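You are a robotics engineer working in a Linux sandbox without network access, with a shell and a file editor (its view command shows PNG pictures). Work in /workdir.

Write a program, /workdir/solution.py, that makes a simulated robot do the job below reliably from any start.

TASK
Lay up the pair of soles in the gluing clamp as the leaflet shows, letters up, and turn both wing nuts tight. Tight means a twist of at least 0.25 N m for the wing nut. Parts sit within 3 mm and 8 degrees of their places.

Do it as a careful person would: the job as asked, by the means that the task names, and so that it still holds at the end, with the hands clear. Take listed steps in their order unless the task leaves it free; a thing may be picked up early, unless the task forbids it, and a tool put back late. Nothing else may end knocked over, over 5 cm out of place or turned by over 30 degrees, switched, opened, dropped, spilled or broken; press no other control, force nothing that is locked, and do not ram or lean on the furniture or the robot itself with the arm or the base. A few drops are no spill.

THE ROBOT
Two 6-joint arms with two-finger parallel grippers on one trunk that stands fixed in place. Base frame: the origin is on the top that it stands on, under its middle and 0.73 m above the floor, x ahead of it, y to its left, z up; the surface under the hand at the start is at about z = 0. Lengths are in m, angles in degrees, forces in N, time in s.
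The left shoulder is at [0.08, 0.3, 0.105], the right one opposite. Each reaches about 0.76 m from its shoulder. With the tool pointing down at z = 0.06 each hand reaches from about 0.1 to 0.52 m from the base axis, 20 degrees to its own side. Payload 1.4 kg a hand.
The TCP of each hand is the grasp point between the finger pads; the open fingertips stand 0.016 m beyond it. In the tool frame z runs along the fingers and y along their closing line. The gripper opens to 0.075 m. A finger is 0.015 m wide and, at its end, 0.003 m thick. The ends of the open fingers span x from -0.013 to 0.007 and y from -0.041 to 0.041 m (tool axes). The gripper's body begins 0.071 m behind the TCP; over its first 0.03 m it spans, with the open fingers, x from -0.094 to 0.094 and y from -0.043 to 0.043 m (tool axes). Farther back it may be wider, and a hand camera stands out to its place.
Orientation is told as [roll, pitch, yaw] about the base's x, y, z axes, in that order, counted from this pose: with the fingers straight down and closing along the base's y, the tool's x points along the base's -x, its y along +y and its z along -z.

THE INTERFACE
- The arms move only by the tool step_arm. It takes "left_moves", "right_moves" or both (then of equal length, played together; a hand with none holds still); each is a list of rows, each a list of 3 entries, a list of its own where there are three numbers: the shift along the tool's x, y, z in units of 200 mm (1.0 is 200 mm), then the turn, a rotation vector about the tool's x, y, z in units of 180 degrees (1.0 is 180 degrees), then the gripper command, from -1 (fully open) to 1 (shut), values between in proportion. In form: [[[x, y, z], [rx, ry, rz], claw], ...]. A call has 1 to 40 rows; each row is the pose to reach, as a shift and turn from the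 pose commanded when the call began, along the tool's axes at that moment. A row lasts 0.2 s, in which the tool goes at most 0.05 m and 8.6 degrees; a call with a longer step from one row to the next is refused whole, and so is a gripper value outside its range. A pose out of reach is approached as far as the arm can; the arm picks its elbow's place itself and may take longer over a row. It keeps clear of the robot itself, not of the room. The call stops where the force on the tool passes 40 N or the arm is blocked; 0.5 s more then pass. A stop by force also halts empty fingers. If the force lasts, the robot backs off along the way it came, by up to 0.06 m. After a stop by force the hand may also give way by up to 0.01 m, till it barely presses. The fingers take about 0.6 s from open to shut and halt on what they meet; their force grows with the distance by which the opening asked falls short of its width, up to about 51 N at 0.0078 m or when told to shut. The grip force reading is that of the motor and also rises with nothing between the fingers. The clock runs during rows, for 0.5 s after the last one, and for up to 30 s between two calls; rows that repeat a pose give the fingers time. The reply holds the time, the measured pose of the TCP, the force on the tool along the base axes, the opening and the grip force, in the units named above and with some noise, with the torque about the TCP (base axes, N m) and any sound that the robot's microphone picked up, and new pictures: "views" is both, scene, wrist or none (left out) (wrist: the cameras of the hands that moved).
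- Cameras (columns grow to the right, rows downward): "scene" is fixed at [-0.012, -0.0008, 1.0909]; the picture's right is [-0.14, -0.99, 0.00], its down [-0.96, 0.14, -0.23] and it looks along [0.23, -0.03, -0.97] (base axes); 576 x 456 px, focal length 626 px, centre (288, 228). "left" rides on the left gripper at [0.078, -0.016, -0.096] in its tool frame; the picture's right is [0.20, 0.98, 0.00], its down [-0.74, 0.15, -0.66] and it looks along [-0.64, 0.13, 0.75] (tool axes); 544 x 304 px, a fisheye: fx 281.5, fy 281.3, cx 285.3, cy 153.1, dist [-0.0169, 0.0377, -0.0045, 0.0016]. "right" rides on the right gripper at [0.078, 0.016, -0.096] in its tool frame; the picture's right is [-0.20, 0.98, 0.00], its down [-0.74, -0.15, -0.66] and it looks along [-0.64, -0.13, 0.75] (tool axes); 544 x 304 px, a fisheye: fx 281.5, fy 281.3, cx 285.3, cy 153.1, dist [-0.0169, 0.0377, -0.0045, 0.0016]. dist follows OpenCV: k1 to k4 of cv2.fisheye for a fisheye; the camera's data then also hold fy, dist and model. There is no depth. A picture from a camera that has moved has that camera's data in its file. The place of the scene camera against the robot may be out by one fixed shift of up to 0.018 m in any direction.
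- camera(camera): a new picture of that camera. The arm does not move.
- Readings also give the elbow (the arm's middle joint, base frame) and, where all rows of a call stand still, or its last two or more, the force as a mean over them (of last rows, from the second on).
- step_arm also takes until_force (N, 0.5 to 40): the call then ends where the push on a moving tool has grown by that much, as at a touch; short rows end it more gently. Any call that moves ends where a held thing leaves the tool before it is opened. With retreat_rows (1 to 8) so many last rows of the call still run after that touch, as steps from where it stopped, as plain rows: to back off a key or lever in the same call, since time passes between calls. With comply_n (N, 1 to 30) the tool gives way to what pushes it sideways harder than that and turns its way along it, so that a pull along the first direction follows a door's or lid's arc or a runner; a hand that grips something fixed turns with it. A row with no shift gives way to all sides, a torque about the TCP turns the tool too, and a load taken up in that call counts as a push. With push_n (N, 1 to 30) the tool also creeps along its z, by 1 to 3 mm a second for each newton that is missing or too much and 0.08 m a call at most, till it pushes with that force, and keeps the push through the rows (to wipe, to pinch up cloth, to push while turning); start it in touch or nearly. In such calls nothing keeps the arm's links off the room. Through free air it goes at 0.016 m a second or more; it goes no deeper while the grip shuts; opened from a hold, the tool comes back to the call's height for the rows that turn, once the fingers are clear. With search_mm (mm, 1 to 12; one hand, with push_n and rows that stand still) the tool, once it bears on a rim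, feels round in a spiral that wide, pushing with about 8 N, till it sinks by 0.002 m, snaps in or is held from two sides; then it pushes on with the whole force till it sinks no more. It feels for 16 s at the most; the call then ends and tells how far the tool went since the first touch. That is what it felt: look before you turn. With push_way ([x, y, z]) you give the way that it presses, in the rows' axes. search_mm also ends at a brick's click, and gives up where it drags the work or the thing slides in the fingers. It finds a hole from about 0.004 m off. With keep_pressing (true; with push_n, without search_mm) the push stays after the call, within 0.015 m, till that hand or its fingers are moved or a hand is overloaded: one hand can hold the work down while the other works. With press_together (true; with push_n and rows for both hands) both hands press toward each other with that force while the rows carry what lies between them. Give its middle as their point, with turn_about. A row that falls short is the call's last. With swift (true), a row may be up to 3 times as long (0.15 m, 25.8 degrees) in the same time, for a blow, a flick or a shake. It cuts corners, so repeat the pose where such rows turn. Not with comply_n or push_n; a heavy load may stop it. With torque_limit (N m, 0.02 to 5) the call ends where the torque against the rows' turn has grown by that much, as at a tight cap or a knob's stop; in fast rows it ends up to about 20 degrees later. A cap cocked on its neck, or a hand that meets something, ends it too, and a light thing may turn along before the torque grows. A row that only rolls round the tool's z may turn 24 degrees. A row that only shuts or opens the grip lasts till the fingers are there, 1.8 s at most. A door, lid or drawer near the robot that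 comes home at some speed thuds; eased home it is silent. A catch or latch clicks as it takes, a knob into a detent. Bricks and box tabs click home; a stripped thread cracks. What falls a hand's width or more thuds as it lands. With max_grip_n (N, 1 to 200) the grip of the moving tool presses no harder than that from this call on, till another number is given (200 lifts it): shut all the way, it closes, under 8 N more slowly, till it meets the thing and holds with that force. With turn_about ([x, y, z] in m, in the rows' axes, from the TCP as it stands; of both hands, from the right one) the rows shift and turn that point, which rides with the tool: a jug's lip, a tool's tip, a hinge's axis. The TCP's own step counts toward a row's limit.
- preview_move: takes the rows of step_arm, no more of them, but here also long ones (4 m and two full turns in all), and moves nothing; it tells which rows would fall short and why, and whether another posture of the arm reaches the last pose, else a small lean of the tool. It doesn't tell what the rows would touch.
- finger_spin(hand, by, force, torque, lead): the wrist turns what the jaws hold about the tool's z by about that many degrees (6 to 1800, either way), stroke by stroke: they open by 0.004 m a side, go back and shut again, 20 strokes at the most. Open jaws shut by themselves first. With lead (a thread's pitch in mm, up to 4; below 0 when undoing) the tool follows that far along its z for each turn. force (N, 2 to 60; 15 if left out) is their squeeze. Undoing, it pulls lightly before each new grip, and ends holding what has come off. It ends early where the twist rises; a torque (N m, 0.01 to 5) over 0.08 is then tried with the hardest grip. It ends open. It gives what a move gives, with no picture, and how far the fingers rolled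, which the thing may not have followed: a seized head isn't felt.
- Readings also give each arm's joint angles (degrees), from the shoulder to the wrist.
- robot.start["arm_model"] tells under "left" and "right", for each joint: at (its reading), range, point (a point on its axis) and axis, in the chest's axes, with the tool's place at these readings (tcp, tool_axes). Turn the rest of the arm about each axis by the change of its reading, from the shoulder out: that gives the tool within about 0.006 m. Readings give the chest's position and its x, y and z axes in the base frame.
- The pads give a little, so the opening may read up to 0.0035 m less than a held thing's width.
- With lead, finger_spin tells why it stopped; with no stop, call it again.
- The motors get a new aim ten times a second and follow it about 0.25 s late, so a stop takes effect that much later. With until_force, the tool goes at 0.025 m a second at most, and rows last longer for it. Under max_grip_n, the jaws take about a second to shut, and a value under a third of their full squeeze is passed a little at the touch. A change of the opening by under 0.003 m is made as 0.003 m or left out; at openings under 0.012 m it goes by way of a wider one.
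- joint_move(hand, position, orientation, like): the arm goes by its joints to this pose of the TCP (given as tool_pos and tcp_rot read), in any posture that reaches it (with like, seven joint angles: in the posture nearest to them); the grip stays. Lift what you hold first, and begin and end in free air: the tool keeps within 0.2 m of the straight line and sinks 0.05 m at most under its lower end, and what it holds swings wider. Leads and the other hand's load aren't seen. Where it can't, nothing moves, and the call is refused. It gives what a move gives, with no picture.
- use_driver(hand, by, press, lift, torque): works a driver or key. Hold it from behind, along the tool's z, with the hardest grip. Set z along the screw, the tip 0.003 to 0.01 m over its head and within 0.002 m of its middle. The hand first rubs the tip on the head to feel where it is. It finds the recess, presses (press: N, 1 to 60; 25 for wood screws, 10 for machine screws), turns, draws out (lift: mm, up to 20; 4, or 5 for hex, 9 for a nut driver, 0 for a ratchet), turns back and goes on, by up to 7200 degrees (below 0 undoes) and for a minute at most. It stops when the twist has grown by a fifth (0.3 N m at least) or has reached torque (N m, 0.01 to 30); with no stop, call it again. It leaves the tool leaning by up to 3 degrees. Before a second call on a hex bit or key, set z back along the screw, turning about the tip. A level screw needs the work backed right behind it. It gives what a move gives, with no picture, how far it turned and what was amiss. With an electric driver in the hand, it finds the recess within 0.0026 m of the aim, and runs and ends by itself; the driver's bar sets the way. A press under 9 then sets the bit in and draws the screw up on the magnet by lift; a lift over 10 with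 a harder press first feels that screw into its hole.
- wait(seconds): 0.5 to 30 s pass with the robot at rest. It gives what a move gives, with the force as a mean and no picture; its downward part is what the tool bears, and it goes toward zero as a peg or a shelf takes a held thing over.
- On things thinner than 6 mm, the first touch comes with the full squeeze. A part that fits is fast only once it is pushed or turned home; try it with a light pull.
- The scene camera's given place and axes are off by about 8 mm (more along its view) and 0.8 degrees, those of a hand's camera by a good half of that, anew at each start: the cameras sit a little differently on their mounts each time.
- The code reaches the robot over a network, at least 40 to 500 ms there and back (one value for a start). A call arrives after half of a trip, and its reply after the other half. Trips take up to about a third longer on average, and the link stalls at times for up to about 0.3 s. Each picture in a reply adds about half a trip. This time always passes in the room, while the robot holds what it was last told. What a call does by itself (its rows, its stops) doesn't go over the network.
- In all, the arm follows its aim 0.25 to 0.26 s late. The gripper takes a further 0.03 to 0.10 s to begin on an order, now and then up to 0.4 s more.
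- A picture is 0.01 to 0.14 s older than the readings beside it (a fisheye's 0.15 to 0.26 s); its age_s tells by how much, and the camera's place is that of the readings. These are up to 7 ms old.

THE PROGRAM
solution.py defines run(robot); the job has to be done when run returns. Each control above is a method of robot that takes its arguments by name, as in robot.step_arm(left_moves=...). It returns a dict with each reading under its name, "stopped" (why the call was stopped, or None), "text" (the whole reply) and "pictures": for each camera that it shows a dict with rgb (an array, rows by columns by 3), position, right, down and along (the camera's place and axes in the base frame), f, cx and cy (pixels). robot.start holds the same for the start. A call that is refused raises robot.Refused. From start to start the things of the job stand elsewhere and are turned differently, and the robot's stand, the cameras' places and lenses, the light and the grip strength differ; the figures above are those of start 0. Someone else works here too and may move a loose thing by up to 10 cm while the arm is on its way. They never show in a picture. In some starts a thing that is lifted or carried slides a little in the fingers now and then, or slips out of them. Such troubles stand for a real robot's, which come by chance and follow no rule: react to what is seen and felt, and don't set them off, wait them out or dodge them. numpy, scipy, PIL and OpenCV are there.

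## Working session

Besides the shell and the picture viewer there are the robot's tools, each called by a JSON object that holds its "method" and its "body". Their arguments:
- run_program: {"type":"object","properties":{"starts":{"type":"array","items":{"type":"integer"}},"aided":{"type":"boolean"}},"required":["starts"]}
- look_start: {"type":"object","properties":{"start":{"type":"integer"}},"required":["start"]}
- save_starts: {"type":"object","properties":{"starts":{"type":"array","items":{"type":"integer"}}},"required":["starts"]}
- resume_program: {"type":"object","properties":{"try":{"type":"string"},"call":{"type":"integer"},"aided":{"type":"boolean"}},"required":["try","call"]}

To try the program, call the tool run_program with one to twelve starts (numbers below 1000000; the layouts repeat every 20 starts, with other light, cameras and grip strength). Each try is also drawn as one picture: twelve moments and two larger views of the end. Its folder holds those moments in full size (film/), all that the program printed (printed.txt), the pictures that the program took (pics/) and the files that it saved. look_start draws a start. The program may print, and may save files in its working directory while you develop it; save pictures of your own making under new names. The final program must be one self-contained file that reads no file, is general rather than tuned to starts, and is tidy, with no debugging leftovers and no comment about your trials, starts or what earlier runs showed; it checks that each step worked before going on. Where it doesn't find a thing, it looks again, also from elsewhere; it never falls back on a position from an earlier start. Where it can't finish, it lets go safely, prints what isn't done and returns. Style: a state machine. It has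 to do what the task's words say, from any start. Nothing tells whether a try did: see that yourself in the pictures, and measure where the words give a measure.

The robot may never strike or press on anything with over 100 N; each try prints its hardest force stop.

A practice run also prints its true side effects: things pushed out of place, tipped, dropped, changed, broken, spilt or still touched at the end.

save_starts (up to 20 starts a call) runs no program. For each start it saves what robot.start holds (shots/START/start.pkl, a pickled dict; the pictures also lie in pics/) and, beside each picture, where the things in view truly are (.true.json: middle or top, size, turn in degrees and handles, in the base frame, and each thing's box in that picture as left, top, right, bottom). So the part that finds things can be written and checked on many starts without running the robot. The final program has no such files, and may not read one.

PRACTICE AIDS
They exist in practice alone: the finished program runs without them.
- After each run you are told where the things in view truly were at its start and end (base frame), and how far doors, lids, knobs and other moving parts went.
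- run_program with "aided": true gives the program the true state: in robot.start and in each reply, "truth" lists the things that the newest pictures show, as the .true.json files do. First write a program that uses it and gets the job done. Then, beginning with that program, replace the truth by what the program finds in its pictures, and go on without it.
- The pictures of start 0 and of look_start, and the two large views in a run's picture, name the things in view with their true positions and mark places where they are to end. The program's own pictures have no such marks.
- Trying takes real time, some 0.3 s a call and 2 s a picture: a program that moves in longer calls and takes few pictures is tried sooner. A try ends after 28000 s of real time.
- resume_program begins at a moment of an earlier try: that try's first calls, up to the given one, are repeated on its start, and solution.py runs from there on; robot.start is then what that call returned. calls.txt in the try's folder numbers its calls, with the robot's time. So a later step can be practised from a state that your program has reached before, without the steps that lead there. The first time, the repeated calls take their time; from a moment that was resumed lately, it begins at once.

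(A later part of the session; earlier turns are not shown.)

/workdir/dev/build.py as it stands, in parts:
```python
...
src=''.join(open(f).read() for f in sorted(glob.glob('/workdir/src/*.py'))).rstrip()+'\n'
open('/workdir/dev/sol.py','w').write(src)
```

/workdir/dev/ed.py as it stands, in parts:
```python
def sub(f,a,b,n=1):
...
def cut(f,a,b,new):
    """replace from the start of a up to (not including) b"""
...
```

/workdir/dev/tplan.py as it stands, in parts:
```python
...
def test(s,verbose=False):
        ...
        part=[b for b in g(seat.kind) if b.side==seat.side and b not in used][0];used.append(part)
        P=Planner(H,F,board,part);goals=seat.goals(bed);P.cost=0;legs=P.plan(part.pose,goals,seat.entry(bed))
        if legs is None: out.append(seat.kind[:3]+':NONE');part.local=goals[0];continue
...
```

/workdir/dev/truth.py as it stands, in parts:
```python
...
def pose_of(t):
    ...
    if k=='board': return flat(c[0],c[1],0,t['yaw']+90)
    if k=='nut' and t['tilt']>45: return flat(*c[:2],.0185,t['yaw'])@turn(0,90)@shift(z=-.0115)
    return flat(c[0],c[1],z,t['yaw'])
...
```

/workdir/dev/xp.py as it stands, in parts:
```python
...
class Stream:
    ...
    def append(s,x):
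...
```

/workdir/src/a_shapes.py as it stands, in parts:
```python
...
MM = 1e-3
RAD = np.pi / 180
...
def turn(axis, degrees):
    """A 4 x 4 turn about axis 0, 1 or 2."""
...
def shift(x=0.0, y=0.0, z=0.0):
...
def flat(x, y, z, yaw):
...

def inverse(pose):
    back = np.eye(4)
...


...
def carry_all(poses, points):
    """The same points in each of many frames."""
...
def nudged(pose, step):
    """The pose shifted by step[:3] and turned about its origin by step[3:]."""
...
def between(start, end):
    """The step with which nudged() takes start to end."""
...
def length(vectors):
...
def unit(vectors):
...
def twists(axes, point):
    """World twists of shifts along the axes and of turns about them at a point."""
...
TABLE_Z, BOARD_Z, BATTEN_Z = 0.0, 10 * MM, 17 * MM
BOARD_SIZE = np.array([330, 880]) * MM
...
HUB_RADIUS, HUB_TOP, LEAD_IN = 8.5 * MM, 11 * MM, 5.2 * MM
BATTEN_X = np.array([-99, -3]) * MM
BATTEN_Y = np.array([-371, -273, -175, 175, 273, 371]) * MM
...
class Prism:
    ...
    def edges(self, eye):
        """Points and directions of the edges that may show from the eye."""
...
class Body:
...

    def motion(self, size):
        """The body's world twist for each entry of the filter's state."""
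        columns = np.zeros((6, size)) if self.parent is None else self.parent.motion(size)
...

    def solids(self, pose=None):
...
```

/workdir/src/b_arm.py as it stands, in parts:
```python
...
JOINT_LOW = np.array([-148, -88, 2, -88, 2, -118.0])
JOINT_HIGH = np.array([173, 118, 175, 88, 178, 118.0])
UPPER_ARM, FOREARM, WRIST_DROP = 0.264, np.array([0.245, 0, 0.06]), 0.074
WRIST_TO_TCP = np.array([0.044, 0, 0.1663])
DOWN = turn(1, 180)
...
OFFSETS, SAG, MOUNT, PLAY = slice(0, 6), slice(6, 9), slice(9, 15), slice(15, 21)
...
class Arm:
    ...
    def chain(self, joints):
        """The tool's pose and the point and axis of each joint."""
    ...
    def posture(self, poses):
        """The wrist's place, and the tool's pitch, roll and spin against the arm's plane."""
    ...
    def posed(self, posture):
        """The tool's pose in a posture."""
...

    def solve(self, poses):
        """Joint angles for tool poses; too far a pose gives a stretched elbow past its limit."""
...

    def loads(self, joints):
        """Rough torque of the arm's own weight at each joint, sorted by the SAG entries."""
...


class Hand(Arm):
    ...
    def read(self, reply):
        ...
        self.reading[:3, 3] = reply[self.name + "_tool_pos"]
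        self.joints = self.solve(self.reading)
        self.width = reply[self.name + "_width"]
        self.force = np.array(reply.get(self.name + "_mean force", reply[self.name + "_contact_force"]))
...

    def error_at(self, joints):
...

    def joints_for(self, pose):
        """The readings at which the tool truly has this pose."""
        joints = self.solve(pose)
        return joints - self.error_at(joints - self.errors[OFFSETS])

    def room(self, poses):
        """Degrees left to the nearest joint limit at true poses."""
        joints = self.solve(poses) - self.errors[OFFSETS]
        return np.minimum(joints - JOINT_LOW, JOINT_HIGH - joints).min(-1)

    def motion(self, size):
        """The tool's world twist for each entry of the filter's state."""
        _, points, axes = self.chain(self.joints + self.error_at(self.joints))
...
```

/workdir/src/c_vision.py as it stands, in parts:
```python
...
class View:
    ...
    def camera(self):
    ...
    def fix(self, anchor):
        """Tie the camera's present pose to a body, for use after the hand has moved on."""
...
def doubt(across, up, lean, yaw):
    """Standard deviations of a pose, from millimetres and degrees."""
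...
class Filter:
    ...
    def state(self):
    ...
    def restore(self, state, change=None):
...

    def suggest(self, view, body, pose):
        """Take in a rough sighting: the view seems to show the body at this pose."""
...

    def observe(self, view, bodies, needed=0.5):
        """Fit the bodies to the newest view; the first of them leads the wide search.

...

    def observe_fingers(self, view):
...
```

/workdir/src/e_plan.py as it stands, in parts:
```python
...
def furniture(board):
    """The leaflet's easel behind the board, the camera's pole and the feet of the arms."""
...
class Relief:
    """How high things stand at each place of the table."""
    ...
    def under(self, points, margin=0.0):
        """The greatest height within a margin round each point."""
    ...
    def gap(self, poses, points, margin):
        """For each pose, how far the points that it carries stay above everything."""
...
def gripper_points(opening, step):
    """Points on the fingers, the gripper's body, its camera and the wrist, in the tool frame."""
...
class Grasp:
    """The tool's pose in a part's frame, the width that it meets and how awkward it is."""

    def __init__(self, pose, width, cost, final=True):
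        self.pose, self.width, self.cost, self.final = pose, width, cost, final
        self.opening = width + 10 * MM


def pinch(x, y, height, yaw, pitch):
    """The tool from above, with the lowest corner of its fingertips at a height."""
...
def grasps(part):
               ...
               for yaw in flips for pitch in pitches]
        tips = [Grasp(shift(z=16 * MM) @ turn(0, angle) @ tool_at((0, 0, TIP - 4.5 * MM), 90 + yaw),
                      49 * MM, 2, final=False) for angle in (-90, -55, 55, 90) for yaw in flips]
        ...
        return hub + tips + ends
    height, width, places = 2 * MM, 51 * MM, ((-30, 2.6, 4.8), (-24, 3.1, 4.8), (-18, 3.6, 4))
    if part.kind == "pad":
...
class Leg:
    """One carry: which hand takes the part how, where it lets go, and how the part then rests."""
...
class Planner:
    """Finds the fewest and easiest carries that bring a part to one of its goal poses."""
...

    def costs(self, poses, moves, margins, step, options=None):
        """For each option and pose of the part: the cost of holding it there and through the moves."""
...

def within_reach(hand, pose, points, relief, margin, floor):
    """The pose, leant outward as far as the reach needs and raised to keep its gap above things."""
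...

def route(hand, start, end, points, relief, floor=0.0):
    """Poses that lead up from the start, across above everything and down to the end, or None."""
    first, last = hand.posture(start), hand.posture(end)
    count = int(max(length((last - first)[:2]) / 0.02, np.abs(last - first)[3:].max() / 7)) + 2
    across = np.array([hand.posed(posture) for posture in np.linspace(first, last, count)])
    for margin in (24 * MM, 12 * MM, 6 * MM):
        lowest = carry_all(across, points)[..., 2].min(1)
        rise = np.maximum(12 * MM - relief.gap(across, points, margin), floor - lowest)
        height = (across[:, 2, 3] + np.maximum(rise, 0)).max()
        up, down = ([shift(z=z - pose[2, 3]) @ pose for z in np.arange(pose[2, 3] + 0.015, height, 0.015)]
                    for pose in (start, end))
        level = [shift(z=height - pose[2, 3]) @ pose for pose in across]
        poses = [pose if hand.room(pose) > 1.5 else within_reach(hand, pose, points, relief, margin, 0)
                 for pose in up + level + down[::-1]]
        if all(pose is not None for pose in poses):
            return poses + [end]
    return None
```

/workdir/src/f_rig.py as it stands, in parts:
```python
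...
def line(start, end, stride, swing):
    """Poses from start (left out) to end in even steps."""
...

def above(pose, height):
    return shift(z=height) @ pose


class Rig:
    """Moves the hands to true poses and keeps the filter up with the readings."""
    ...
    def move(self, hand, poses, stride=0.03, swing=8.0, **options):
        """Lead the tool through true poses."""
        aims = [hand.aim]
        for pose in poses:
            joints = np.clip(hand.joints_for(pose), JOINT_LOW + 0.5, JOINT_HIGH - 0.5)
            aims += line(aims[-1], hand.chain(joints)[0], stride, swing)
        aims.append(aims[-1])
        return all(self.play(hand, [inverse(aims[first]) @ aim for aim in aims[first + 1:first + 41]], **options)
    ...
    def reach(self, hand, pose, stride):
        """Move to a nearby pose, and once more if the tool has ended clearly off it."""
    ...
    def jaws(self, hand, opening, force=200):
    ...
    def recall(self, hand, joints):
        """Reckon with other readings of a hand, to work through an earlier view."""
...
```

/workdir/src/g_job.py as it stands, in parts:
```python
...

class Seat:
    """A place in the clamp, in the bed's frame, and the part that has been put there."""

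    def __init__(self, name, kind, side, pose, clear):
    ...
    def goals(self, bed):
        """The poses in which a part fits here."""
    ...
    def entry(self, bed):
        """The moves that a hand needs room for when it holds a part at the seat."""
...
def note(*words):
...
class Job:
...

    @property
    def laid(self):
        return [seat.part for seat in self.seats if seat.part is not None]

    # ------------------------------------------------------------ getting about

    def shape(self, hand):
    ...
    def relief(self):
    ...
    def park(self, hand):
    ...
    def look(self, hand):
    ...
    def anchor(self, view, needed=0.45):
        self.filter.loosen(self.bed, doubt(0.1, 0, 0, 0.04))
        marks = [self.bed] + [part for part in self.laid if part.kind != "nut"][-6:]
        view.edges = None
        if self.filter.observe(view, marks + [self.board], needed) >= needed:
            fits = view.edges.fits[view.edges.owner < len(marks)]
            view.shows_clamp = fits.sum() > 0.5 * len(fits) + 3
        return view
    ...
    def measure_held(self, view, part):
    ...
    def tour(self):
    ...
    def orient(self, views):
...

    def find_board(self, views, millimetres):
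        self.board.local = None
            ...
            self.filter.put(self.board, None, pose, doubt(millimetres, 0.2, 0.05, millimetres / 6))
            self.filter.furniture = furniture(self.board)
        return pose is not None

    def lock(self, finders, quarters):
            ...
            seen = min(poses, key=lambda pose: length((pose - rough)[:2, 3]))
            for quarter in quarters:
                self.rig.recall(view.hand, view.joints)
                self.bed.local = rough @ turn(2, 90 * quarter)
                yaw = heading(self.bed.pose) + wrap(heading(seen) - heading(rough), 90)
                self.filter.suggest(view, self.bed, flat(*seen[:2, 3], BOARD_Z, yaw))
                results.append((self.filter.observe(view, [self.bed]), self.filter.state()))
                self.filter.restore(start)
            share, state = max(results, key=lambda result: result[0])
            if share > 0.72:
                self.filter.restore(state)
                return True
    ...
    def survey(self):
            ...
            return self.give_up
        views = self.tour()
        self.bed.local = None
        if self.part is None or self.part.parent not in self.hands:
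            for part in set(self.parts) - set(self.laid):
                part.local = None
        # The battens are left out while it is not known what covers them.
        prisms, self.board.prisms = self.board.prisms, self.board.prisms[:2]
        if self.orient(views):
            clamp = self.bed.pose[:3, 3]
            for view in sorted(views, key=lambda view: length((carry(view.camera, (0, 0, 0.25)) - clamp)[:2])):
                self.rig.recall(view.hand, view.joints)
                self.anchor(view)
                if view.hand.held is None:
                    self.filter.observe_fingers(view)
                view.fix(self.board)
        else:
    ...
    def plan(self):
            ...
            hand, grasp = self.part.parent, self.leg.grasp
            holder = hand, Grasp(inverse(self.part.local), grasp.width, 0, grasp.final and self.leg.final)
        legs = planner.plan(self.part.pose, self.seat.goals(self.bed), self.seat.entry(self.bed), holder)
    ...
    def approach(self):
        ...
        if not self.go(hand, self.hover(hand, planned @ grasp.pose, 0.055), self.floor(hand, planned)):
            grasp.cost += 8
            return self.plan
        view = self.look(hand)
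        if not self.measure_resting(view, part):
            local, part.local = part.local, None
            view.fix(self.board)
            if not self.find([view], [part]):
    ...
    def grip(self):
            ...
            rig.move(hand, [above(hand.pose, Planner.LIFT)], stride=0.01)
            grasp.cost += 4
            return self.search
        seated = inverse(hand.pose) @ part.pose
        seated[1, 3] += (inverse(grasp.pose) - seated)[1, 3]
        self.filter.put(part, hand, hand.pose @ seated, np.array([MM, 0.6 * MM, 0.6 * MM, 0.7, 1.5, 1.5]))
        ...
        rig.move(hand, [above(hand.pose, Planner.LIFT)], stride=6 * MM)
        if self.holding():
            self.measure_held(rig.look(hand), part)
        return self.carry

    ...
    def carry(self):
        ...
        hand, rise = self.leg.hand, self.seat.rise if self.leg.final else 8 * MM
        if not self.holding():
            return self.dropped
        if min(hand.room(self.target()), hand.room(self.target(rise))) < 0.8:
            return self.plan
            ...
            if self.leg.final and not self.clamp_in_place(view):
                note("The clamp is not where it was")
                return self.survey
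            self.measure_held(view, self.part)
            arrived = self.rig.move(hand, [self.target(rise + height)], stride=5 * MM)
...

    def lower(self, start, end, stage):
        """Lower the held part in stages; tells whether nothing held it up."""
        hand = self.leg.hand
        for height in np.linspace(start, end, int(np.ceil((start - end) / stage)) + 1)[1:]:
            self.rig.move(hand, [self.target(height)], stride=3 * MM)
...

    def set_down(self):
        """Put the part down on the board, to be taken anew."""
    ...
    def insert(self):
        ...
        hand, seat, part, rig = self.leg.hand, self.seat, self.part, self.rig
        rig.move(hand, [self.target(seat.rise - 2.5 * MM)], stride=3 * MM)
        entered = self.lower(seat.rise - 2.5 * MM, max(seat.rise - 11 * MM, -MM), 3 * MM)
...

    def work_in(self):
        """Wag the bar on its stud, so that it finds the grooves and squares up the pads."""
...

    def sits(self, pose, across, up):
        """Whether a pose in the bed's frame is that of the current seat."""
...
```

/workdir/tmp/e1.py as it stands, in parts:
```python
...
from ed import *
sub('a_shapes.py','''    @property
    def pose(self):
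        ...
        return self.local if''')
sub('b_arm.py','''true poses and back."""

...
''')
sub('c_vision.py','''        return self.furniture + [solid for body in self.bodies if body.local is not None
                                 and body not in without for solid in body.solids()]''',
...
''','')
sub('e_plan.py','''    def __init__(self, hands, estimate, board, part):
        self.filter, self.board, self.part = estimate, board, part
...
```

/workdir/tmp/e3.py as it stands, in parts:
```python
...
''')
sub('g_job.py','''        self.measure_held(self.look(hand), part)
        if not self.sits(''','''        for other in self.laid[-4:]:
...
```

```bash
cd /workdir && cp -r src bak/src_1230_0210 && cat > tmp/e4.py <<'EOF'
import sys; sys.path.insert(0,'/workdir/dev')
from ed import *
A='b_arm.py'
sub(A,'''WRIST_TO_TCP = np''','''FULL_SPAN = UPPER_ARM + length(FOREARM)
WRIST_TO_TCP = np''')
cut(A,'''    def solve(self, poses):''','''    def loads(self''','''    def solve(self, poses, longest=FULL_SPAN):
        """Joint angles for tool poses, and by how much the arm falls short of its longest span."""
        x, y, z, pitch, roll, spin = np.moveaxis(self.posture(poses), -1, 0)
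        out = np.hypot(x, y) - 0.02 + WRIST_DROP * np.sin(pitch * RAD)
        up = z + WRIST_DROP * np.cos(pitch * RAD)
        span, fore = np.minimum(np.hypot(out, up), longest), length(FOREARM)
        rise = np.arccos(np.clip((UPPER_ARM ** 2 + span ** 2 - fore ** 2) / (2 * UPPER_ARM * span), -1, 1))
        bend = np.arccos(np.clip((span ** 2 - UPPER_ARM ** 2 - fore ** 2) / (2 * UPPER_ARM * fore), -1, 1))
        shoulder = (np.arctan2(out, up) - rise) / RAD
        elbow = (bend + np.arctan2(FOREARM[2], FOREARM[0])) / RAD
        joints = [-self.side * np.arctan2(y, x) / RAD, shoulder, elbow, pitch - shoulder - elbow + 180,
                  90 + self.side * roll, self.side * spin]
        return np.stack(joints, axis=-1), longest - np.hypot(out, up)

''')
sub(A,'''        self.joints = self.solve(self.reading)
''','''        self.joints = self.solve(self.reading)[0]
''')
cut(A,'''    def joints_for(self''','''    def motion(self, size):
        """The tool's''','''    def joints_for(self, pose):
        """The readings at which the tool truly has this pose, or comes nearest to it."""
        joints = self.solve(pose, FULL_SPAN - 3 * MM)[0]
        return np.clip(joints - self.error_at(joints - self.errors[OFFSETS]), JOINT_LOW + 0.5, JOINT_HIGH - 0.5)

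    def room(self, poses):
        """Degrees left to the nearest joint limit at true poses; 1.5 mm of reach count as one."""
        joints, spare = self.solve(poses, FULL_SPAN - 3 * MM)
        joints = joints - self.errors[OFFSETS]
        return np.minimum(np.minimum(joints - JOINT_LOW, JOINT_HIGH - joints).min(-1), spare / (1.5 * MM))

''')
sub('f_rig.py','''        """Lead the tool through true poses."""
        aims = [hand.aim]
        for pose in poses:
            joints = np.clip(hand.joints_for(pose), JOINT_LOW + 0.5, JOINT_HIGH - 0.5)
            aims += line(aims[-1], hand.chain(joints)[0], stride, swing)
''','''        """Lead the tool through true poses, unless one of them is well out of reach."""
        if hand.room(np.array(poses)).min() < -10:
            return False
        aims = [hand.aim]
        for pose in poses:
            aims += line(aims[-1], hand.chain(hand.joints_for(pose))[0], stride, swing)
''')
P='e_plan.py'
cut(P,'''        tips = [Grasp(shift(z=16''','''    height, width, places''','''        ends = [Grasp(shift(z=HUB_TOP / 2) @ turn(0, angle) @ pinch(0, 0, 0, yaw, pitch) @ shift(x=MM), 12 * MM,
                      abs(pitch) / 8, final=False, tipping=True)
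                for angle in (-90, 90) for yaw in flips for pitch in (0, -15, 15)]
        return hub + ends
''')
sub(P,'''    """The tool's pose in a part's frame, the width that it meets and how awkward it is."""

    def __init__(self, pose, width, cost, final=True):
        self.pose, self.width, self.cost, self.final = pose, width, cost, final
''','''    """The tool's pose in a part's frame, the width that it meets and how awkward it is.

    A final grasp will do for the clamp; a tipping one takes a lying nut to stand it up.
    """

    def __init__(self, pose, width, cost, final=True, tipping=False):
        self.pose, self.width, self.cost, self.final, self.tipping = pose, width, cost, final, tipping
''')
cut(P,'''    def costs(self''','''def within_reach(''','''    def costs(self, poses, moves, margins, step, allowed=True):
        """For each option and pose of the part: the cost of holding it there and through the moves."""
        table, shapes = np.full((len(self.options), len(poses)), np.inf), {}
        for row, (hand, grasp), wanted in zip(table, self.options, np.broadcast_to(allowed, table.shape)):
            if grasp.opening not in shapes:
                shapes[grasp.opening] = gripper_points(grasp.opening, step)
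            tools = poses[wanted] @ grasp.pose
            room = np.min([hand.room(tools)] + [hand.room(move @ tools) for move in moves], axis=0)
            able = np.flatnonzero(room > self.SPARE)
            cost = grasp.cost / 2 + 0.4 * np.maximum(9 - room[able], 0)
            for margin, price in margins:
                cost += np.where(self.relief.gap(tools[able], shapes[grasp.opening], margin) < 0.5 * MM, price, 0)
            row[np.flatnonzero(wanted)[able]] = cost
        return table

    def spots(self):
        """Poses of the part on free, firm places of the board."""
        grid = [BOARD_SIZE[axis] * np.linspace(-0.44, 0.44, count) for axis, count in enumerate((13, 31))]
        places = list(itertools.product(*grid)) + [(BATTEN_X.mean(), y) for y in BATTEN_Y]
        turns = np.array([turn(2, yaw) for yaw in range(0, 360, 30)])
        poses = (np.array([self.board.pose @ shift(*place) for place in places])[:, None] @ turns).reshape(-1, 4, 4)
        ground, things = Relief(self.board.solids()), Relief(self.filter.solids([self.part, self.board]))
        feet = [(x * np.ptp(BATTEN_X) / 2, y * 6 * MM, 0) for x in (1, -1) for y in (1, -1)]
        bridged = (ground.under(carry_all(poses, feet)).min(1) > BOARD_Z + 3 * MM) & (np.ptp(self.part.points) > 0.1)
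        points = carry_all(poses, self.part.points)
        poses[:, 2, 3] = ground.under(points, 8 * MM).max(1)
        around = points + 0.1 * (points - poses[:, None, :3, 3])
        firm = bridged | (ground.under(around).min(1) > np.maximum(poses[:, 2, 3] - MM, BOARD_Z / 2))
        return poses[firm & (things.under(points, 14 * MM).max(1) == 0)]

    def plan(self, pose, goals, entry, holder=None):
        """The legs from a pose to a goal, or None; `entry` lists the moves needed at the goal.

        With a holder, a pair of hand and grasp, the part is already in that hand.
        """
        tight, lift = [(0, np.inf), (2 * MM, 8), (4 * MM, 1.5), (8 * MM, 1)], [shift(z=self.LIFT)]
        if holder is None:
            first = self.costs(pose[None], lift, tight, 4 * MM)[:, 0]
        else:
            first = np.r_[0, np.full(len(self.options), np.inf)]
            self.options.insert(0, holder)
        final, tipping = np.array([(grasp.final, grasp.tipping) for _, grasp in self.options]).T[..., None]
        last = self.costs(goals, entry, tight, 4 * MM, final)
        total = first + last.min(1)
        row = total.argmin()
        best, least = [Leg(*self.options[row], goals[last[row].argmin()])], total[row]
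        rests = self.spots() if least > self.LEG else []
        if len(rests):
            loose = [(10 * MM, np.inf)]
            take = self.costs(rests, lift, loose, 14 * MM, ~tipping)
            put, releases = take.copy(), np.tile(np.eye(4), (len(take), 1, 1))
            for row in np.flatnonzero(tipping[:, 0] & np.isfinite(first)):
                releases[row] = tipped(self.options[row][1])
                only = np.arange(len(take))[:, None] == row
                put[row] = self.costs(rests @ releases[row], lift, loose, 14 * MM, only)[row]
            detour = 6 * (length(rests[:, :3, 3] - pose[:3, 3]) + length(rests[:, :3, 3] - goals[0, :3, 3]))
            trail, reached = [], first
            for _ in range(3):
                arrive = reached[:, None] + put + detour + self.LEG
                onward = arrive.min(0) + take
                trail.append((arrive.argmin(0), onward.argmin(1)))
                reached = onward.min(1)
                total = reached + last.min(1)
                row = total.argmin()
                if total[row] < least:
                    best, least = [Leg(*self.options[row], goals[last[row].argmin()])], total[row]
                    for carriers, spots in trail[::-1]:
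                        rest, row = rests[spots[row]], carriers[spots[row]]
                        best.insert(0, Leg(*self.options[row], rest @ releases[row], rest))
        return best if np.isfinite(least) else None


def tipped(grasp):
    """A nut that is held by its ends, leaning on the rim farthest from the hand, a little above the ground."""
    way = unit(grasp.pose[:2, 2])
    rim = shift(*HUB_RADIUS * way)
    return above(nudged(rim, np.r_[0, 0, 0, -30 * way[1], 30 * way[0], 0]) @ inverse(rim), 5 * MM)


''')
cut(P,'''def route(hand''',None,'''def route(hand, start, end, points, relief, floor=0.0):
    """Poses that lead up from the start, across above everything and down to the end, or None.

    The way across may draw the arm in, where that lets it stay lower.
    """
    def across(tuck):
        ends = [hand.posture(start), hand.posture(end)]
        inner = [np.r_[posture[:2] - tuck * unit(posture[:2]), posture[2:]] for posture in ends]
        stops = [ends[0], *inner, ends[1]] if tuck else ends
        return np.array([hand.posed(posture) for first, last in zip(stops, stops[1:]) for posture in np.linspace(
            first, last, int(max(length((last - first)[:2]) / 0.02, np.abs(last - first)[3:].max() / 7)) + 2)])

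    ways = [(tuck, across(tuck)) for tuck in (0, 0.04, 0.09)]
    for margin in (24 * MM, 12 * MM, 6 * MM):
        found = []
        for tuck, way in ways:
            rise = np.maximum(12 * MM - relief.gap(way, points, margin), floor - carry_all(way, points)[..., 2].min(1))
            height = (way[:, 2, 3] + np.maximum(rise, 0)).max()
            up, down = ([above(pose, z - pose[2, 3]) for z in np.arange(pose[2, 3] + 0.015, height, 0.015)]
                        for pose in (start, end))
            level = [above(pose, height - pose[2, 3]) for pose in way]
            poses = [pose if hand.room(pose) > 1.5 else within_reach(hand, pose, points, relief, margin, 0)
                     for pose in up + level + down[::-1]]
            if all(pose is not None for pose in poses):
                found.append((height + 0.7 * tuck, poses + [end]))
        if found:
            return min(found, key=lambda entry: entry[0])[1]
    return None


''')
sub('f_rig.py','''def above(pose, height):
    return shift(z=height) @ pose


''','')
sub('a_shapes.py','''def inverse(pose):''','''def above(pose, height):
    return shift(z=height) @ pose


def inverse(pose):''')
cut('c_vision.py','''    def suggest(self''','''    def observe(self''','''    def suggest(self, witness, body, pose, noise):
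        """Take in that, as seen from a view or another body, the body has this pose."""
        rows = np.linalg.solve(twists(np.eye(3), pose[:3, 3]), body.motion(self.size) - witness.motion(self.size))
        gain = np.linalg.solve(rows @ self.covariance @ rows.T + noise, rows @ self.covariance).T
        self.restore(self.state(), gain @ between(body.pose, pose))
        self.covariance -= gain @ rows @ self.covariance

''')
J='g_job.py'
sub(J,'''                self.filter.suggest(view, self.bed, flat(*seen[:2, 3], BOARD_Z, yaw))
                results.append((self.filter.observe(view, [self.bed]), self.filter.state()))
''','''                self.filter.suggest(view, self.bed, flat(*seen[:2, 3], BOARD_Z, yaw), noise)
                results.append((self.filter.observe(view, self.marks), self.filter.state()))
''')
sub(J,'''            for quarter in quarters:
''','''            sight = np.r_[unit(seen[:3, 3] - view.camera[:3, 3]) * 20 * MM, 0, 0, 0]
            noise = np.diag(doubt(4, 4, 6, 2) ** 2) + np.outer(sight, sight)
            for quarter in quarters:
''')
sub(J,'''            if share > 0.72:
                self.filter.restore(state)''','''            if share > (0.62 if self.laid else 0.72):
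                self.filter.restore(state)''')
sub(J,'''        marks = [self.bed] + [part for part in self.laid if part.kind != "nut"][-6:]
        view.edges = None
        if self.filter.observe(view, marks + [self.board], needed) >= needed:
            fits = view.edges.fits[view.edges.owner < len(marks)]
''','''        view.edges, view.shows_clamp = None, False
        if self.filter.observe(view, self.marks + [self.board], needed) >= needed:
            fits = view.edges.fits[view.edges.owner < len(self.marks)]
''')
sub(J,'''    # ------------------------------------------------------------ getting about''','''    @property
    def marks(self):
        """The clamp and the top of what lies in it, by which a camera finds its place."""
        return [self.bed] + [part for part in self.laid if part.kind != "nut"][-6:]

    # ------------------------------------------------------------ getting about''')
cut(J,'''        views = self.tour()
        self.bed.local = None''','''        self.filter.furniture = furniture(self.board)
        for lean in''','''        views = self.tour()
        if self.part is None or self.part.parent not in self.hands:
            for part in set(self.parts) - set(self.laid):
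                part.local = None
        # The battens are left out while it is not known what covers them.
        prisms, self.board.prisms = self.board.prisms, self.board.prisms[:2]
        found = (self.bed.known or self.orient(views)) and self.register(views)
        self.board.prisms = prisms
        for hand in self.hands:
            self.rig.recall(hand, hand.solve(hand.reading)[0])
        if not found:
            note("The clamp was not found; looking again")
            self.bed.local = None
            return self.survey
''')
sub(J,'''    def find_board(self''','''    def register(self, views):
        """Work out the camera's place for each view, from the clamp outward; tells whether the clamp showed."""
        clamp = self.bed.pose[:3, 3]
        for view in sorted(views, key=lambda view: length((carry(view.camera, (0, 0, 0.25)) - clamp)[:2])):
            self.rig.recall(view.hand, view.joints)
            self.anchor(view)
            if view.hand.held is None:
                self.filter.observe_fingers(view)
            view.fix(self.board)
        return sum(view.shows_clamp for view in views) > 2

    def find_board(self''')
sub(J,'''                note("The clamp is not where it was")
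''','''                note("The clamp is not where it was")
                self.bed.local = None
''')
sub(J,'''Grasp(inverse(self.part.local), grasp.width, 0, grasp.final and self.leg.final)''','''Grasp(inverse(self.part.local), grasp.width, 0, self.leg.final, grasp.tipping)''')
sub(J,'''            grasp.cost += 8
            return self.plan
''','''            grasp.cost += 4
            self.park(hand)
            return self.plan
''')
sub(J,'''        if self.holding():
            self.measure_held(rig.look(hand), part)
''','''        if self.holding() and not grasp.tipping:
            self.measure_held(rig.look(hand), part)
''')
sub(J,'''            view = self.look(hand)
            if self.leg.final and not''','''            view = self.look(hand)
            if self.leg.grasp.tipping:
                return self.stand_up
            if self.leg.final and not''')
cut(J,'''    def lower(self''','''    def set_down(self''','''    def lower(self, start, end, stage, aside=np.eye(4)):
        """Lower the held part in stages; tells whether nothing held it up."""
        hand = self.leg.hand
        for height in np.linspace(start, end, int(np.ceil((start - end) / stage)) + 1)[1:]:
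            self.rig.move(hand, [aside @ self.target(height)], stride=3 * MM)
            if (hand.pose - self.target(height))[2, 3] > 3 * MM or not self.holding():
                return False
        return True

    def stand_up(self):
        """Set the leaning nut on its rim and draw the lower finger out from under it."""
        hand = self.leg.hand
        self.rig.move(hand, [self.target()], stride=4 * MM)
        self.lower(0, -12 * MM, 3 * MM)
        self.rig.jaws(hand, 19 * MM)
        self.rig.move(hand, [shift(*-25 * MM * unit(hand.pose[:2, 2])) @ hand.pose], stride=3 * MM)
        self.let_go(self.board, self.leg.rest, 0.045)
        return self.plan

''')
cut(J,'''        rig.move(hand, [self.target(seat.rise - 2.5 * MM)], stride=3 * MM)''','''        if not self.holding():
            return self.dropped
        for other in''','''        if self.enter():
            self.lower((hand.pose - self.target())[2, 3], 9 * MM if part.kind == "bar" else -1.5 * MM, 10 * MM)
            if not seat.side and self.holding():
                self.work_in()
''')
cut(J,'''    def work_in(self):''','''    def sits(self''','''    def enter(self):
        """Get the part past the tops of the pins or the stud, with light pecks round about if need be."""
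        hand, seat = self.leg.hand, self.seat
        start, end = seat.rise - 2.5 * MM, max(seat.rise - 11 * MM, -MM)
        for peck in PECKS[:1] if seat.side else PECKS:
            aside = shift(*unit(hand.pose[:2, :2].T).T @ peck)
            raised = above(hand.pose, max((self.target(start + MM) - hand.pose)[2, 3], 0))
            self.rig.move(hand, [raised, aside @ self.target(start + MM), aside @ self.target(start)], stride=3 * MM)
            if self.lower(start, end, 3 * MM, aside):
                if not seat.side:
                    miss = (self.bed.pose @ seat.pose - self.part.pose)[:2, 3]
                    self.filter.suggest(self.bed, self.part, shift(*miss) @ self.part.pose, np.diag(doubt(0.5, 99, 99, 99) ** 2))
                return True
            if not self.holding():
                break
        return False

    def work_in(self):
        """Wag a bar down its stud, so that it finds the grooves and squares up the pads."""
        hand, seat, tool = self.leg.hand, self.bed.pose @ self.seat.pose, self.target()
        if self.part.kind == "bar":
            phases = np.arange(1, 55) * 30 * RAD
            sizes = np.minimum(np.linspace(4, 0, len(phases)), 1)
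            heights = np.maximum((hand.pose - tool)[2, 3] - 0.8 * MM * np.arange(len(phases)), -2 * MM)
            wags = [flat(size * 1.5 * MM * np.cos(1.5 * phase), size * 2.5 * MM * np.sin(1.5 * phase), height,
                         size * 6 * np.sin(phase)) for phase, size, height in zip(phases, sizes, heights)]
            self.rig.move(hand, [seat @ wag @ inverse(seat) @ tool for wag in wags])

''')
sub(J,'''            if not seat.side and self.holding():
                self.work_in()
''','''            if part.kind == "bar" and self.holding():
                self.work_in()
''')
sub(J,'''        if self.part.kind == "bar":
            phases = np.arange(1, 55) * 30 * RAD
            sizes = np.minimum(np.linspace(4, 0, len(phases)), 1)
            heights = np.maximum((hand.pose - tool)[2, 3] - 0.8 * MM * np.arange(len(phases)), -2 * MM)
            wags = [flat(size * 1.5 * MM * np.cos(1.5 * phase), size * 2.5 * MM * np.sin(1.5 * phase), height,
                         size * 6 * np.sin(phase)) for phase, size, height in zip(phases, sizes, heights)]
            self.rig.move(hand, [seat @ wag @ inverse(seat) @ tool for wag in wags])
''','''        phases = np.arange(1, 55) * 30 * RAD
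        sizes = np.minimum(np.linspace(4, 0, len(phases)), 1)
        heights = np.maximum((hand.pose - tool)[2, 3] - 0.8 * MM * np.arange(len(phases)), -2 * MM)
        wags = [flat(size * 1.5 * MM * np.cos(1.5 * phase), size * 2.5 * MM * np.sin(1.5 * phase), height,
                     size * 6 * np.sin(phase)) for phase, size, height in zip(phases, sizes, heights)]
        self.rig.move(hand, [seat @ wag @ inverse(seat) @ tool for wag in wags])
''')
sub(J,'''

class Seat:''','''# Where to try for a stud, along the tool's x and y; the camera judges x the worst.
PECKS = np.array([(0, 0), (1.4, 0), (-1.4, 0), (0, 1.4), (0, -1.4), (2.8, 0), (-2.8, 0)]) * MM


class Seat:''')
sub(J,'''np.linspace(start, end, int(np.ceil((start - end) / stage)) + 1)[1:]''','''np.linspace(start, end, int(np.ceil(max(start - end, 0) / stage)) + 1)[1:]''')
T='/workdir/dev/tplan.py'
sub(T,'''P=Planner(H,F,board,part)''','''P=Planner([(h,g) for h in H for g in grasps(part)],F,board,part)''')
sub('/workdir/dev/truth.py','''@turn(0,90)@shift(z=-.0115)''','''@turn(0,90)@shift(z=-.0115)@turn(2,14)''')
EOF
python3 tmp/e4.py && python3 dev/build.py && export OMP_NUM_THREADS=1 OPENBLAS_NUM_THREADS=1 && (python3 - <<'EOF' &
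import sys; sys.path.insert(0,'/workdir/dev')
from tplan import *
for s in range(0,20,2): test(s)
EOF
python3 - <<'EOF'
import sys; sys.path.insert(0,'/workdir/dev')
from tplan import *
for s in range(1,20,2): test(s)
EOF
wait)
```

```text
1 out:L0 out:R0 mid:R0 mid:L30 foo:L0 foo:R0 pad:L0 pad:R0 bar:R20 bar:R0 was:R0 was:L10 nut:R10R0 nut:R60R0 3s
0 out:L0 out:R0 mid:R0 mid:L0 foo:L0 foo:R0 pad:L0 pad:R0 bar:L10 bar:R0 was:L0 was:R0 nut:L60R0 nut:R60R0 7s
3 out:L0 out:R0 mid:R0 mid:L0R0 foo:L0 foo:R0 pad:L0 pad:R0 bar:L10 bar:R0 was:R0 was:R0 nut:L60R0 nut:R60R0 3s
2 out:L0 out:R0 mid:R0 mid:L0R0 foo:L0 foo:R0 pad:L0 pad:R10R0 bar:R20 bar:R0 was:R0 was:R0 nut:L60R0 nut:R0 3s
5 out:L0 out:R0 mid:R0 mid:L0R0 foo:L0 foo:R0 pad:L0 pad:R10R0 bar:R20 bar:R0 was:R0 was:L10 nut:R10R0 nut:R60R0 4s
7 out:L0 out:R0 mid:R0 mid:L0R0 foo:L0 foo:R0 pad:L0 pad:R10R0 bar:R20 bar:R0 was:R0 was:R0 nut:L60R0 nut:R0 3s
4 out:L0 out:R0 mid:R0 mid:L0R0 foo:L0 foo:R0 pad:L0 pad:R10R0 bar:R20 bar:R0 was:R0 was:R0 nut:R10R0 nut:R0 3s
6 out:L0 out:R0 mid:R0 mid:L0R0 foo:L0 foo:R0 pad:L0 pad:R0 bar:L10 bar:R0 was:L10 was:R0 nut:L0R0 nut:R60R0 3s
9 out:R0 out:R0 mid:R0 mid:L0L10 foo:R20 foo:R0 pad:L10 pad:R10R0 bar:R20 bar:R0 was:R0 was:R0 nut:R10R0 nut:R0 4s
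8 out:L0 out:R0 mid:R0 mid:L0R0 foo:L0 foo:R0 pad:L0 pad:R0 bar:R20 bar:R0 was:R0 was:R0 nut:R10R0 nut:R60R0 3s
11 out:L0 out:R0 mid:R0 mid:L0L10 foo:L0 foo:R0 pad:L0 pad:R0 bar:R20 bar:R0 was:R10 was:R0 nut:R10R0 nut:R60R0 3s
10 out:L0 out:R0 mid:R0 mid:L30 foo:L0 foo:R0 pad:L0 pad:R0 bar:R20 bar:R0 was:R0 was:R0 nut:L60R0 nut:R60R0 3s
13 out:L0 out:R0 mid:R0 mid:L10 foo:L0 foo:R0 pad:L0 pad:R10R0 bar:L20 bar:R0 was:R0 was:R0 nut:L0R0 nut:R0 3s
12 out:R0 out:R0 mid:R0 mid:L0R0 foo:R0 foo:R0 pad:L0 pad:R0 bar:R10 bar:R0 was:R0 was:R0 nut:R60R0 nut:R0 3s
15 out:L10 out:R0L0 mid:R0R0 mid:L0 foo:L10 foo:R0L0 pad:L0L10 pad:R10 bar:R20 bar:R0 was:R0 was:R0 nut:L60R0 nut:R60R0 4s
14 out:L0 out:R0 mid:R0 mid:L0 foo:L0 foo:R0 pad:L0 pad:R0 bar:L10 bar:R0 was:L0 was:L0 nut:L60R0 nut:R0 3s
17 out:L0 out:R0 mid:R0 mid:L0R0 foo:L0 foo:R0 pad:L0 pad:R0 bar:L10 bar:R0 was:R0 was:R0 nut:L0R0 nut:R0 3s
16 out:L0 out:R0 mid:R0 mid:L0R0 foo:L0 foo:R0 pad:L0 pad:R0 bar:R20 bar:R0 was:R0 was:L10 nut:R60R0 nut:R60R0 3s
19 out:L0 out:R0 mid:R0 mid:L10 foo:L0 foo:R0 pad:L0 pad:R0 bar:R20 bar:R0 was:R0 was:R0 nut:L60R0 nut:R60R0 4s
18 out:L0 out:R0 mid:R0 mid:L0R0 foo:L0 foo:R0 pad:L0 pad:R0 bar:R20 bar:R0 was:R0 was:R0 nut:R60R0 nut:R60R0 3s
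```

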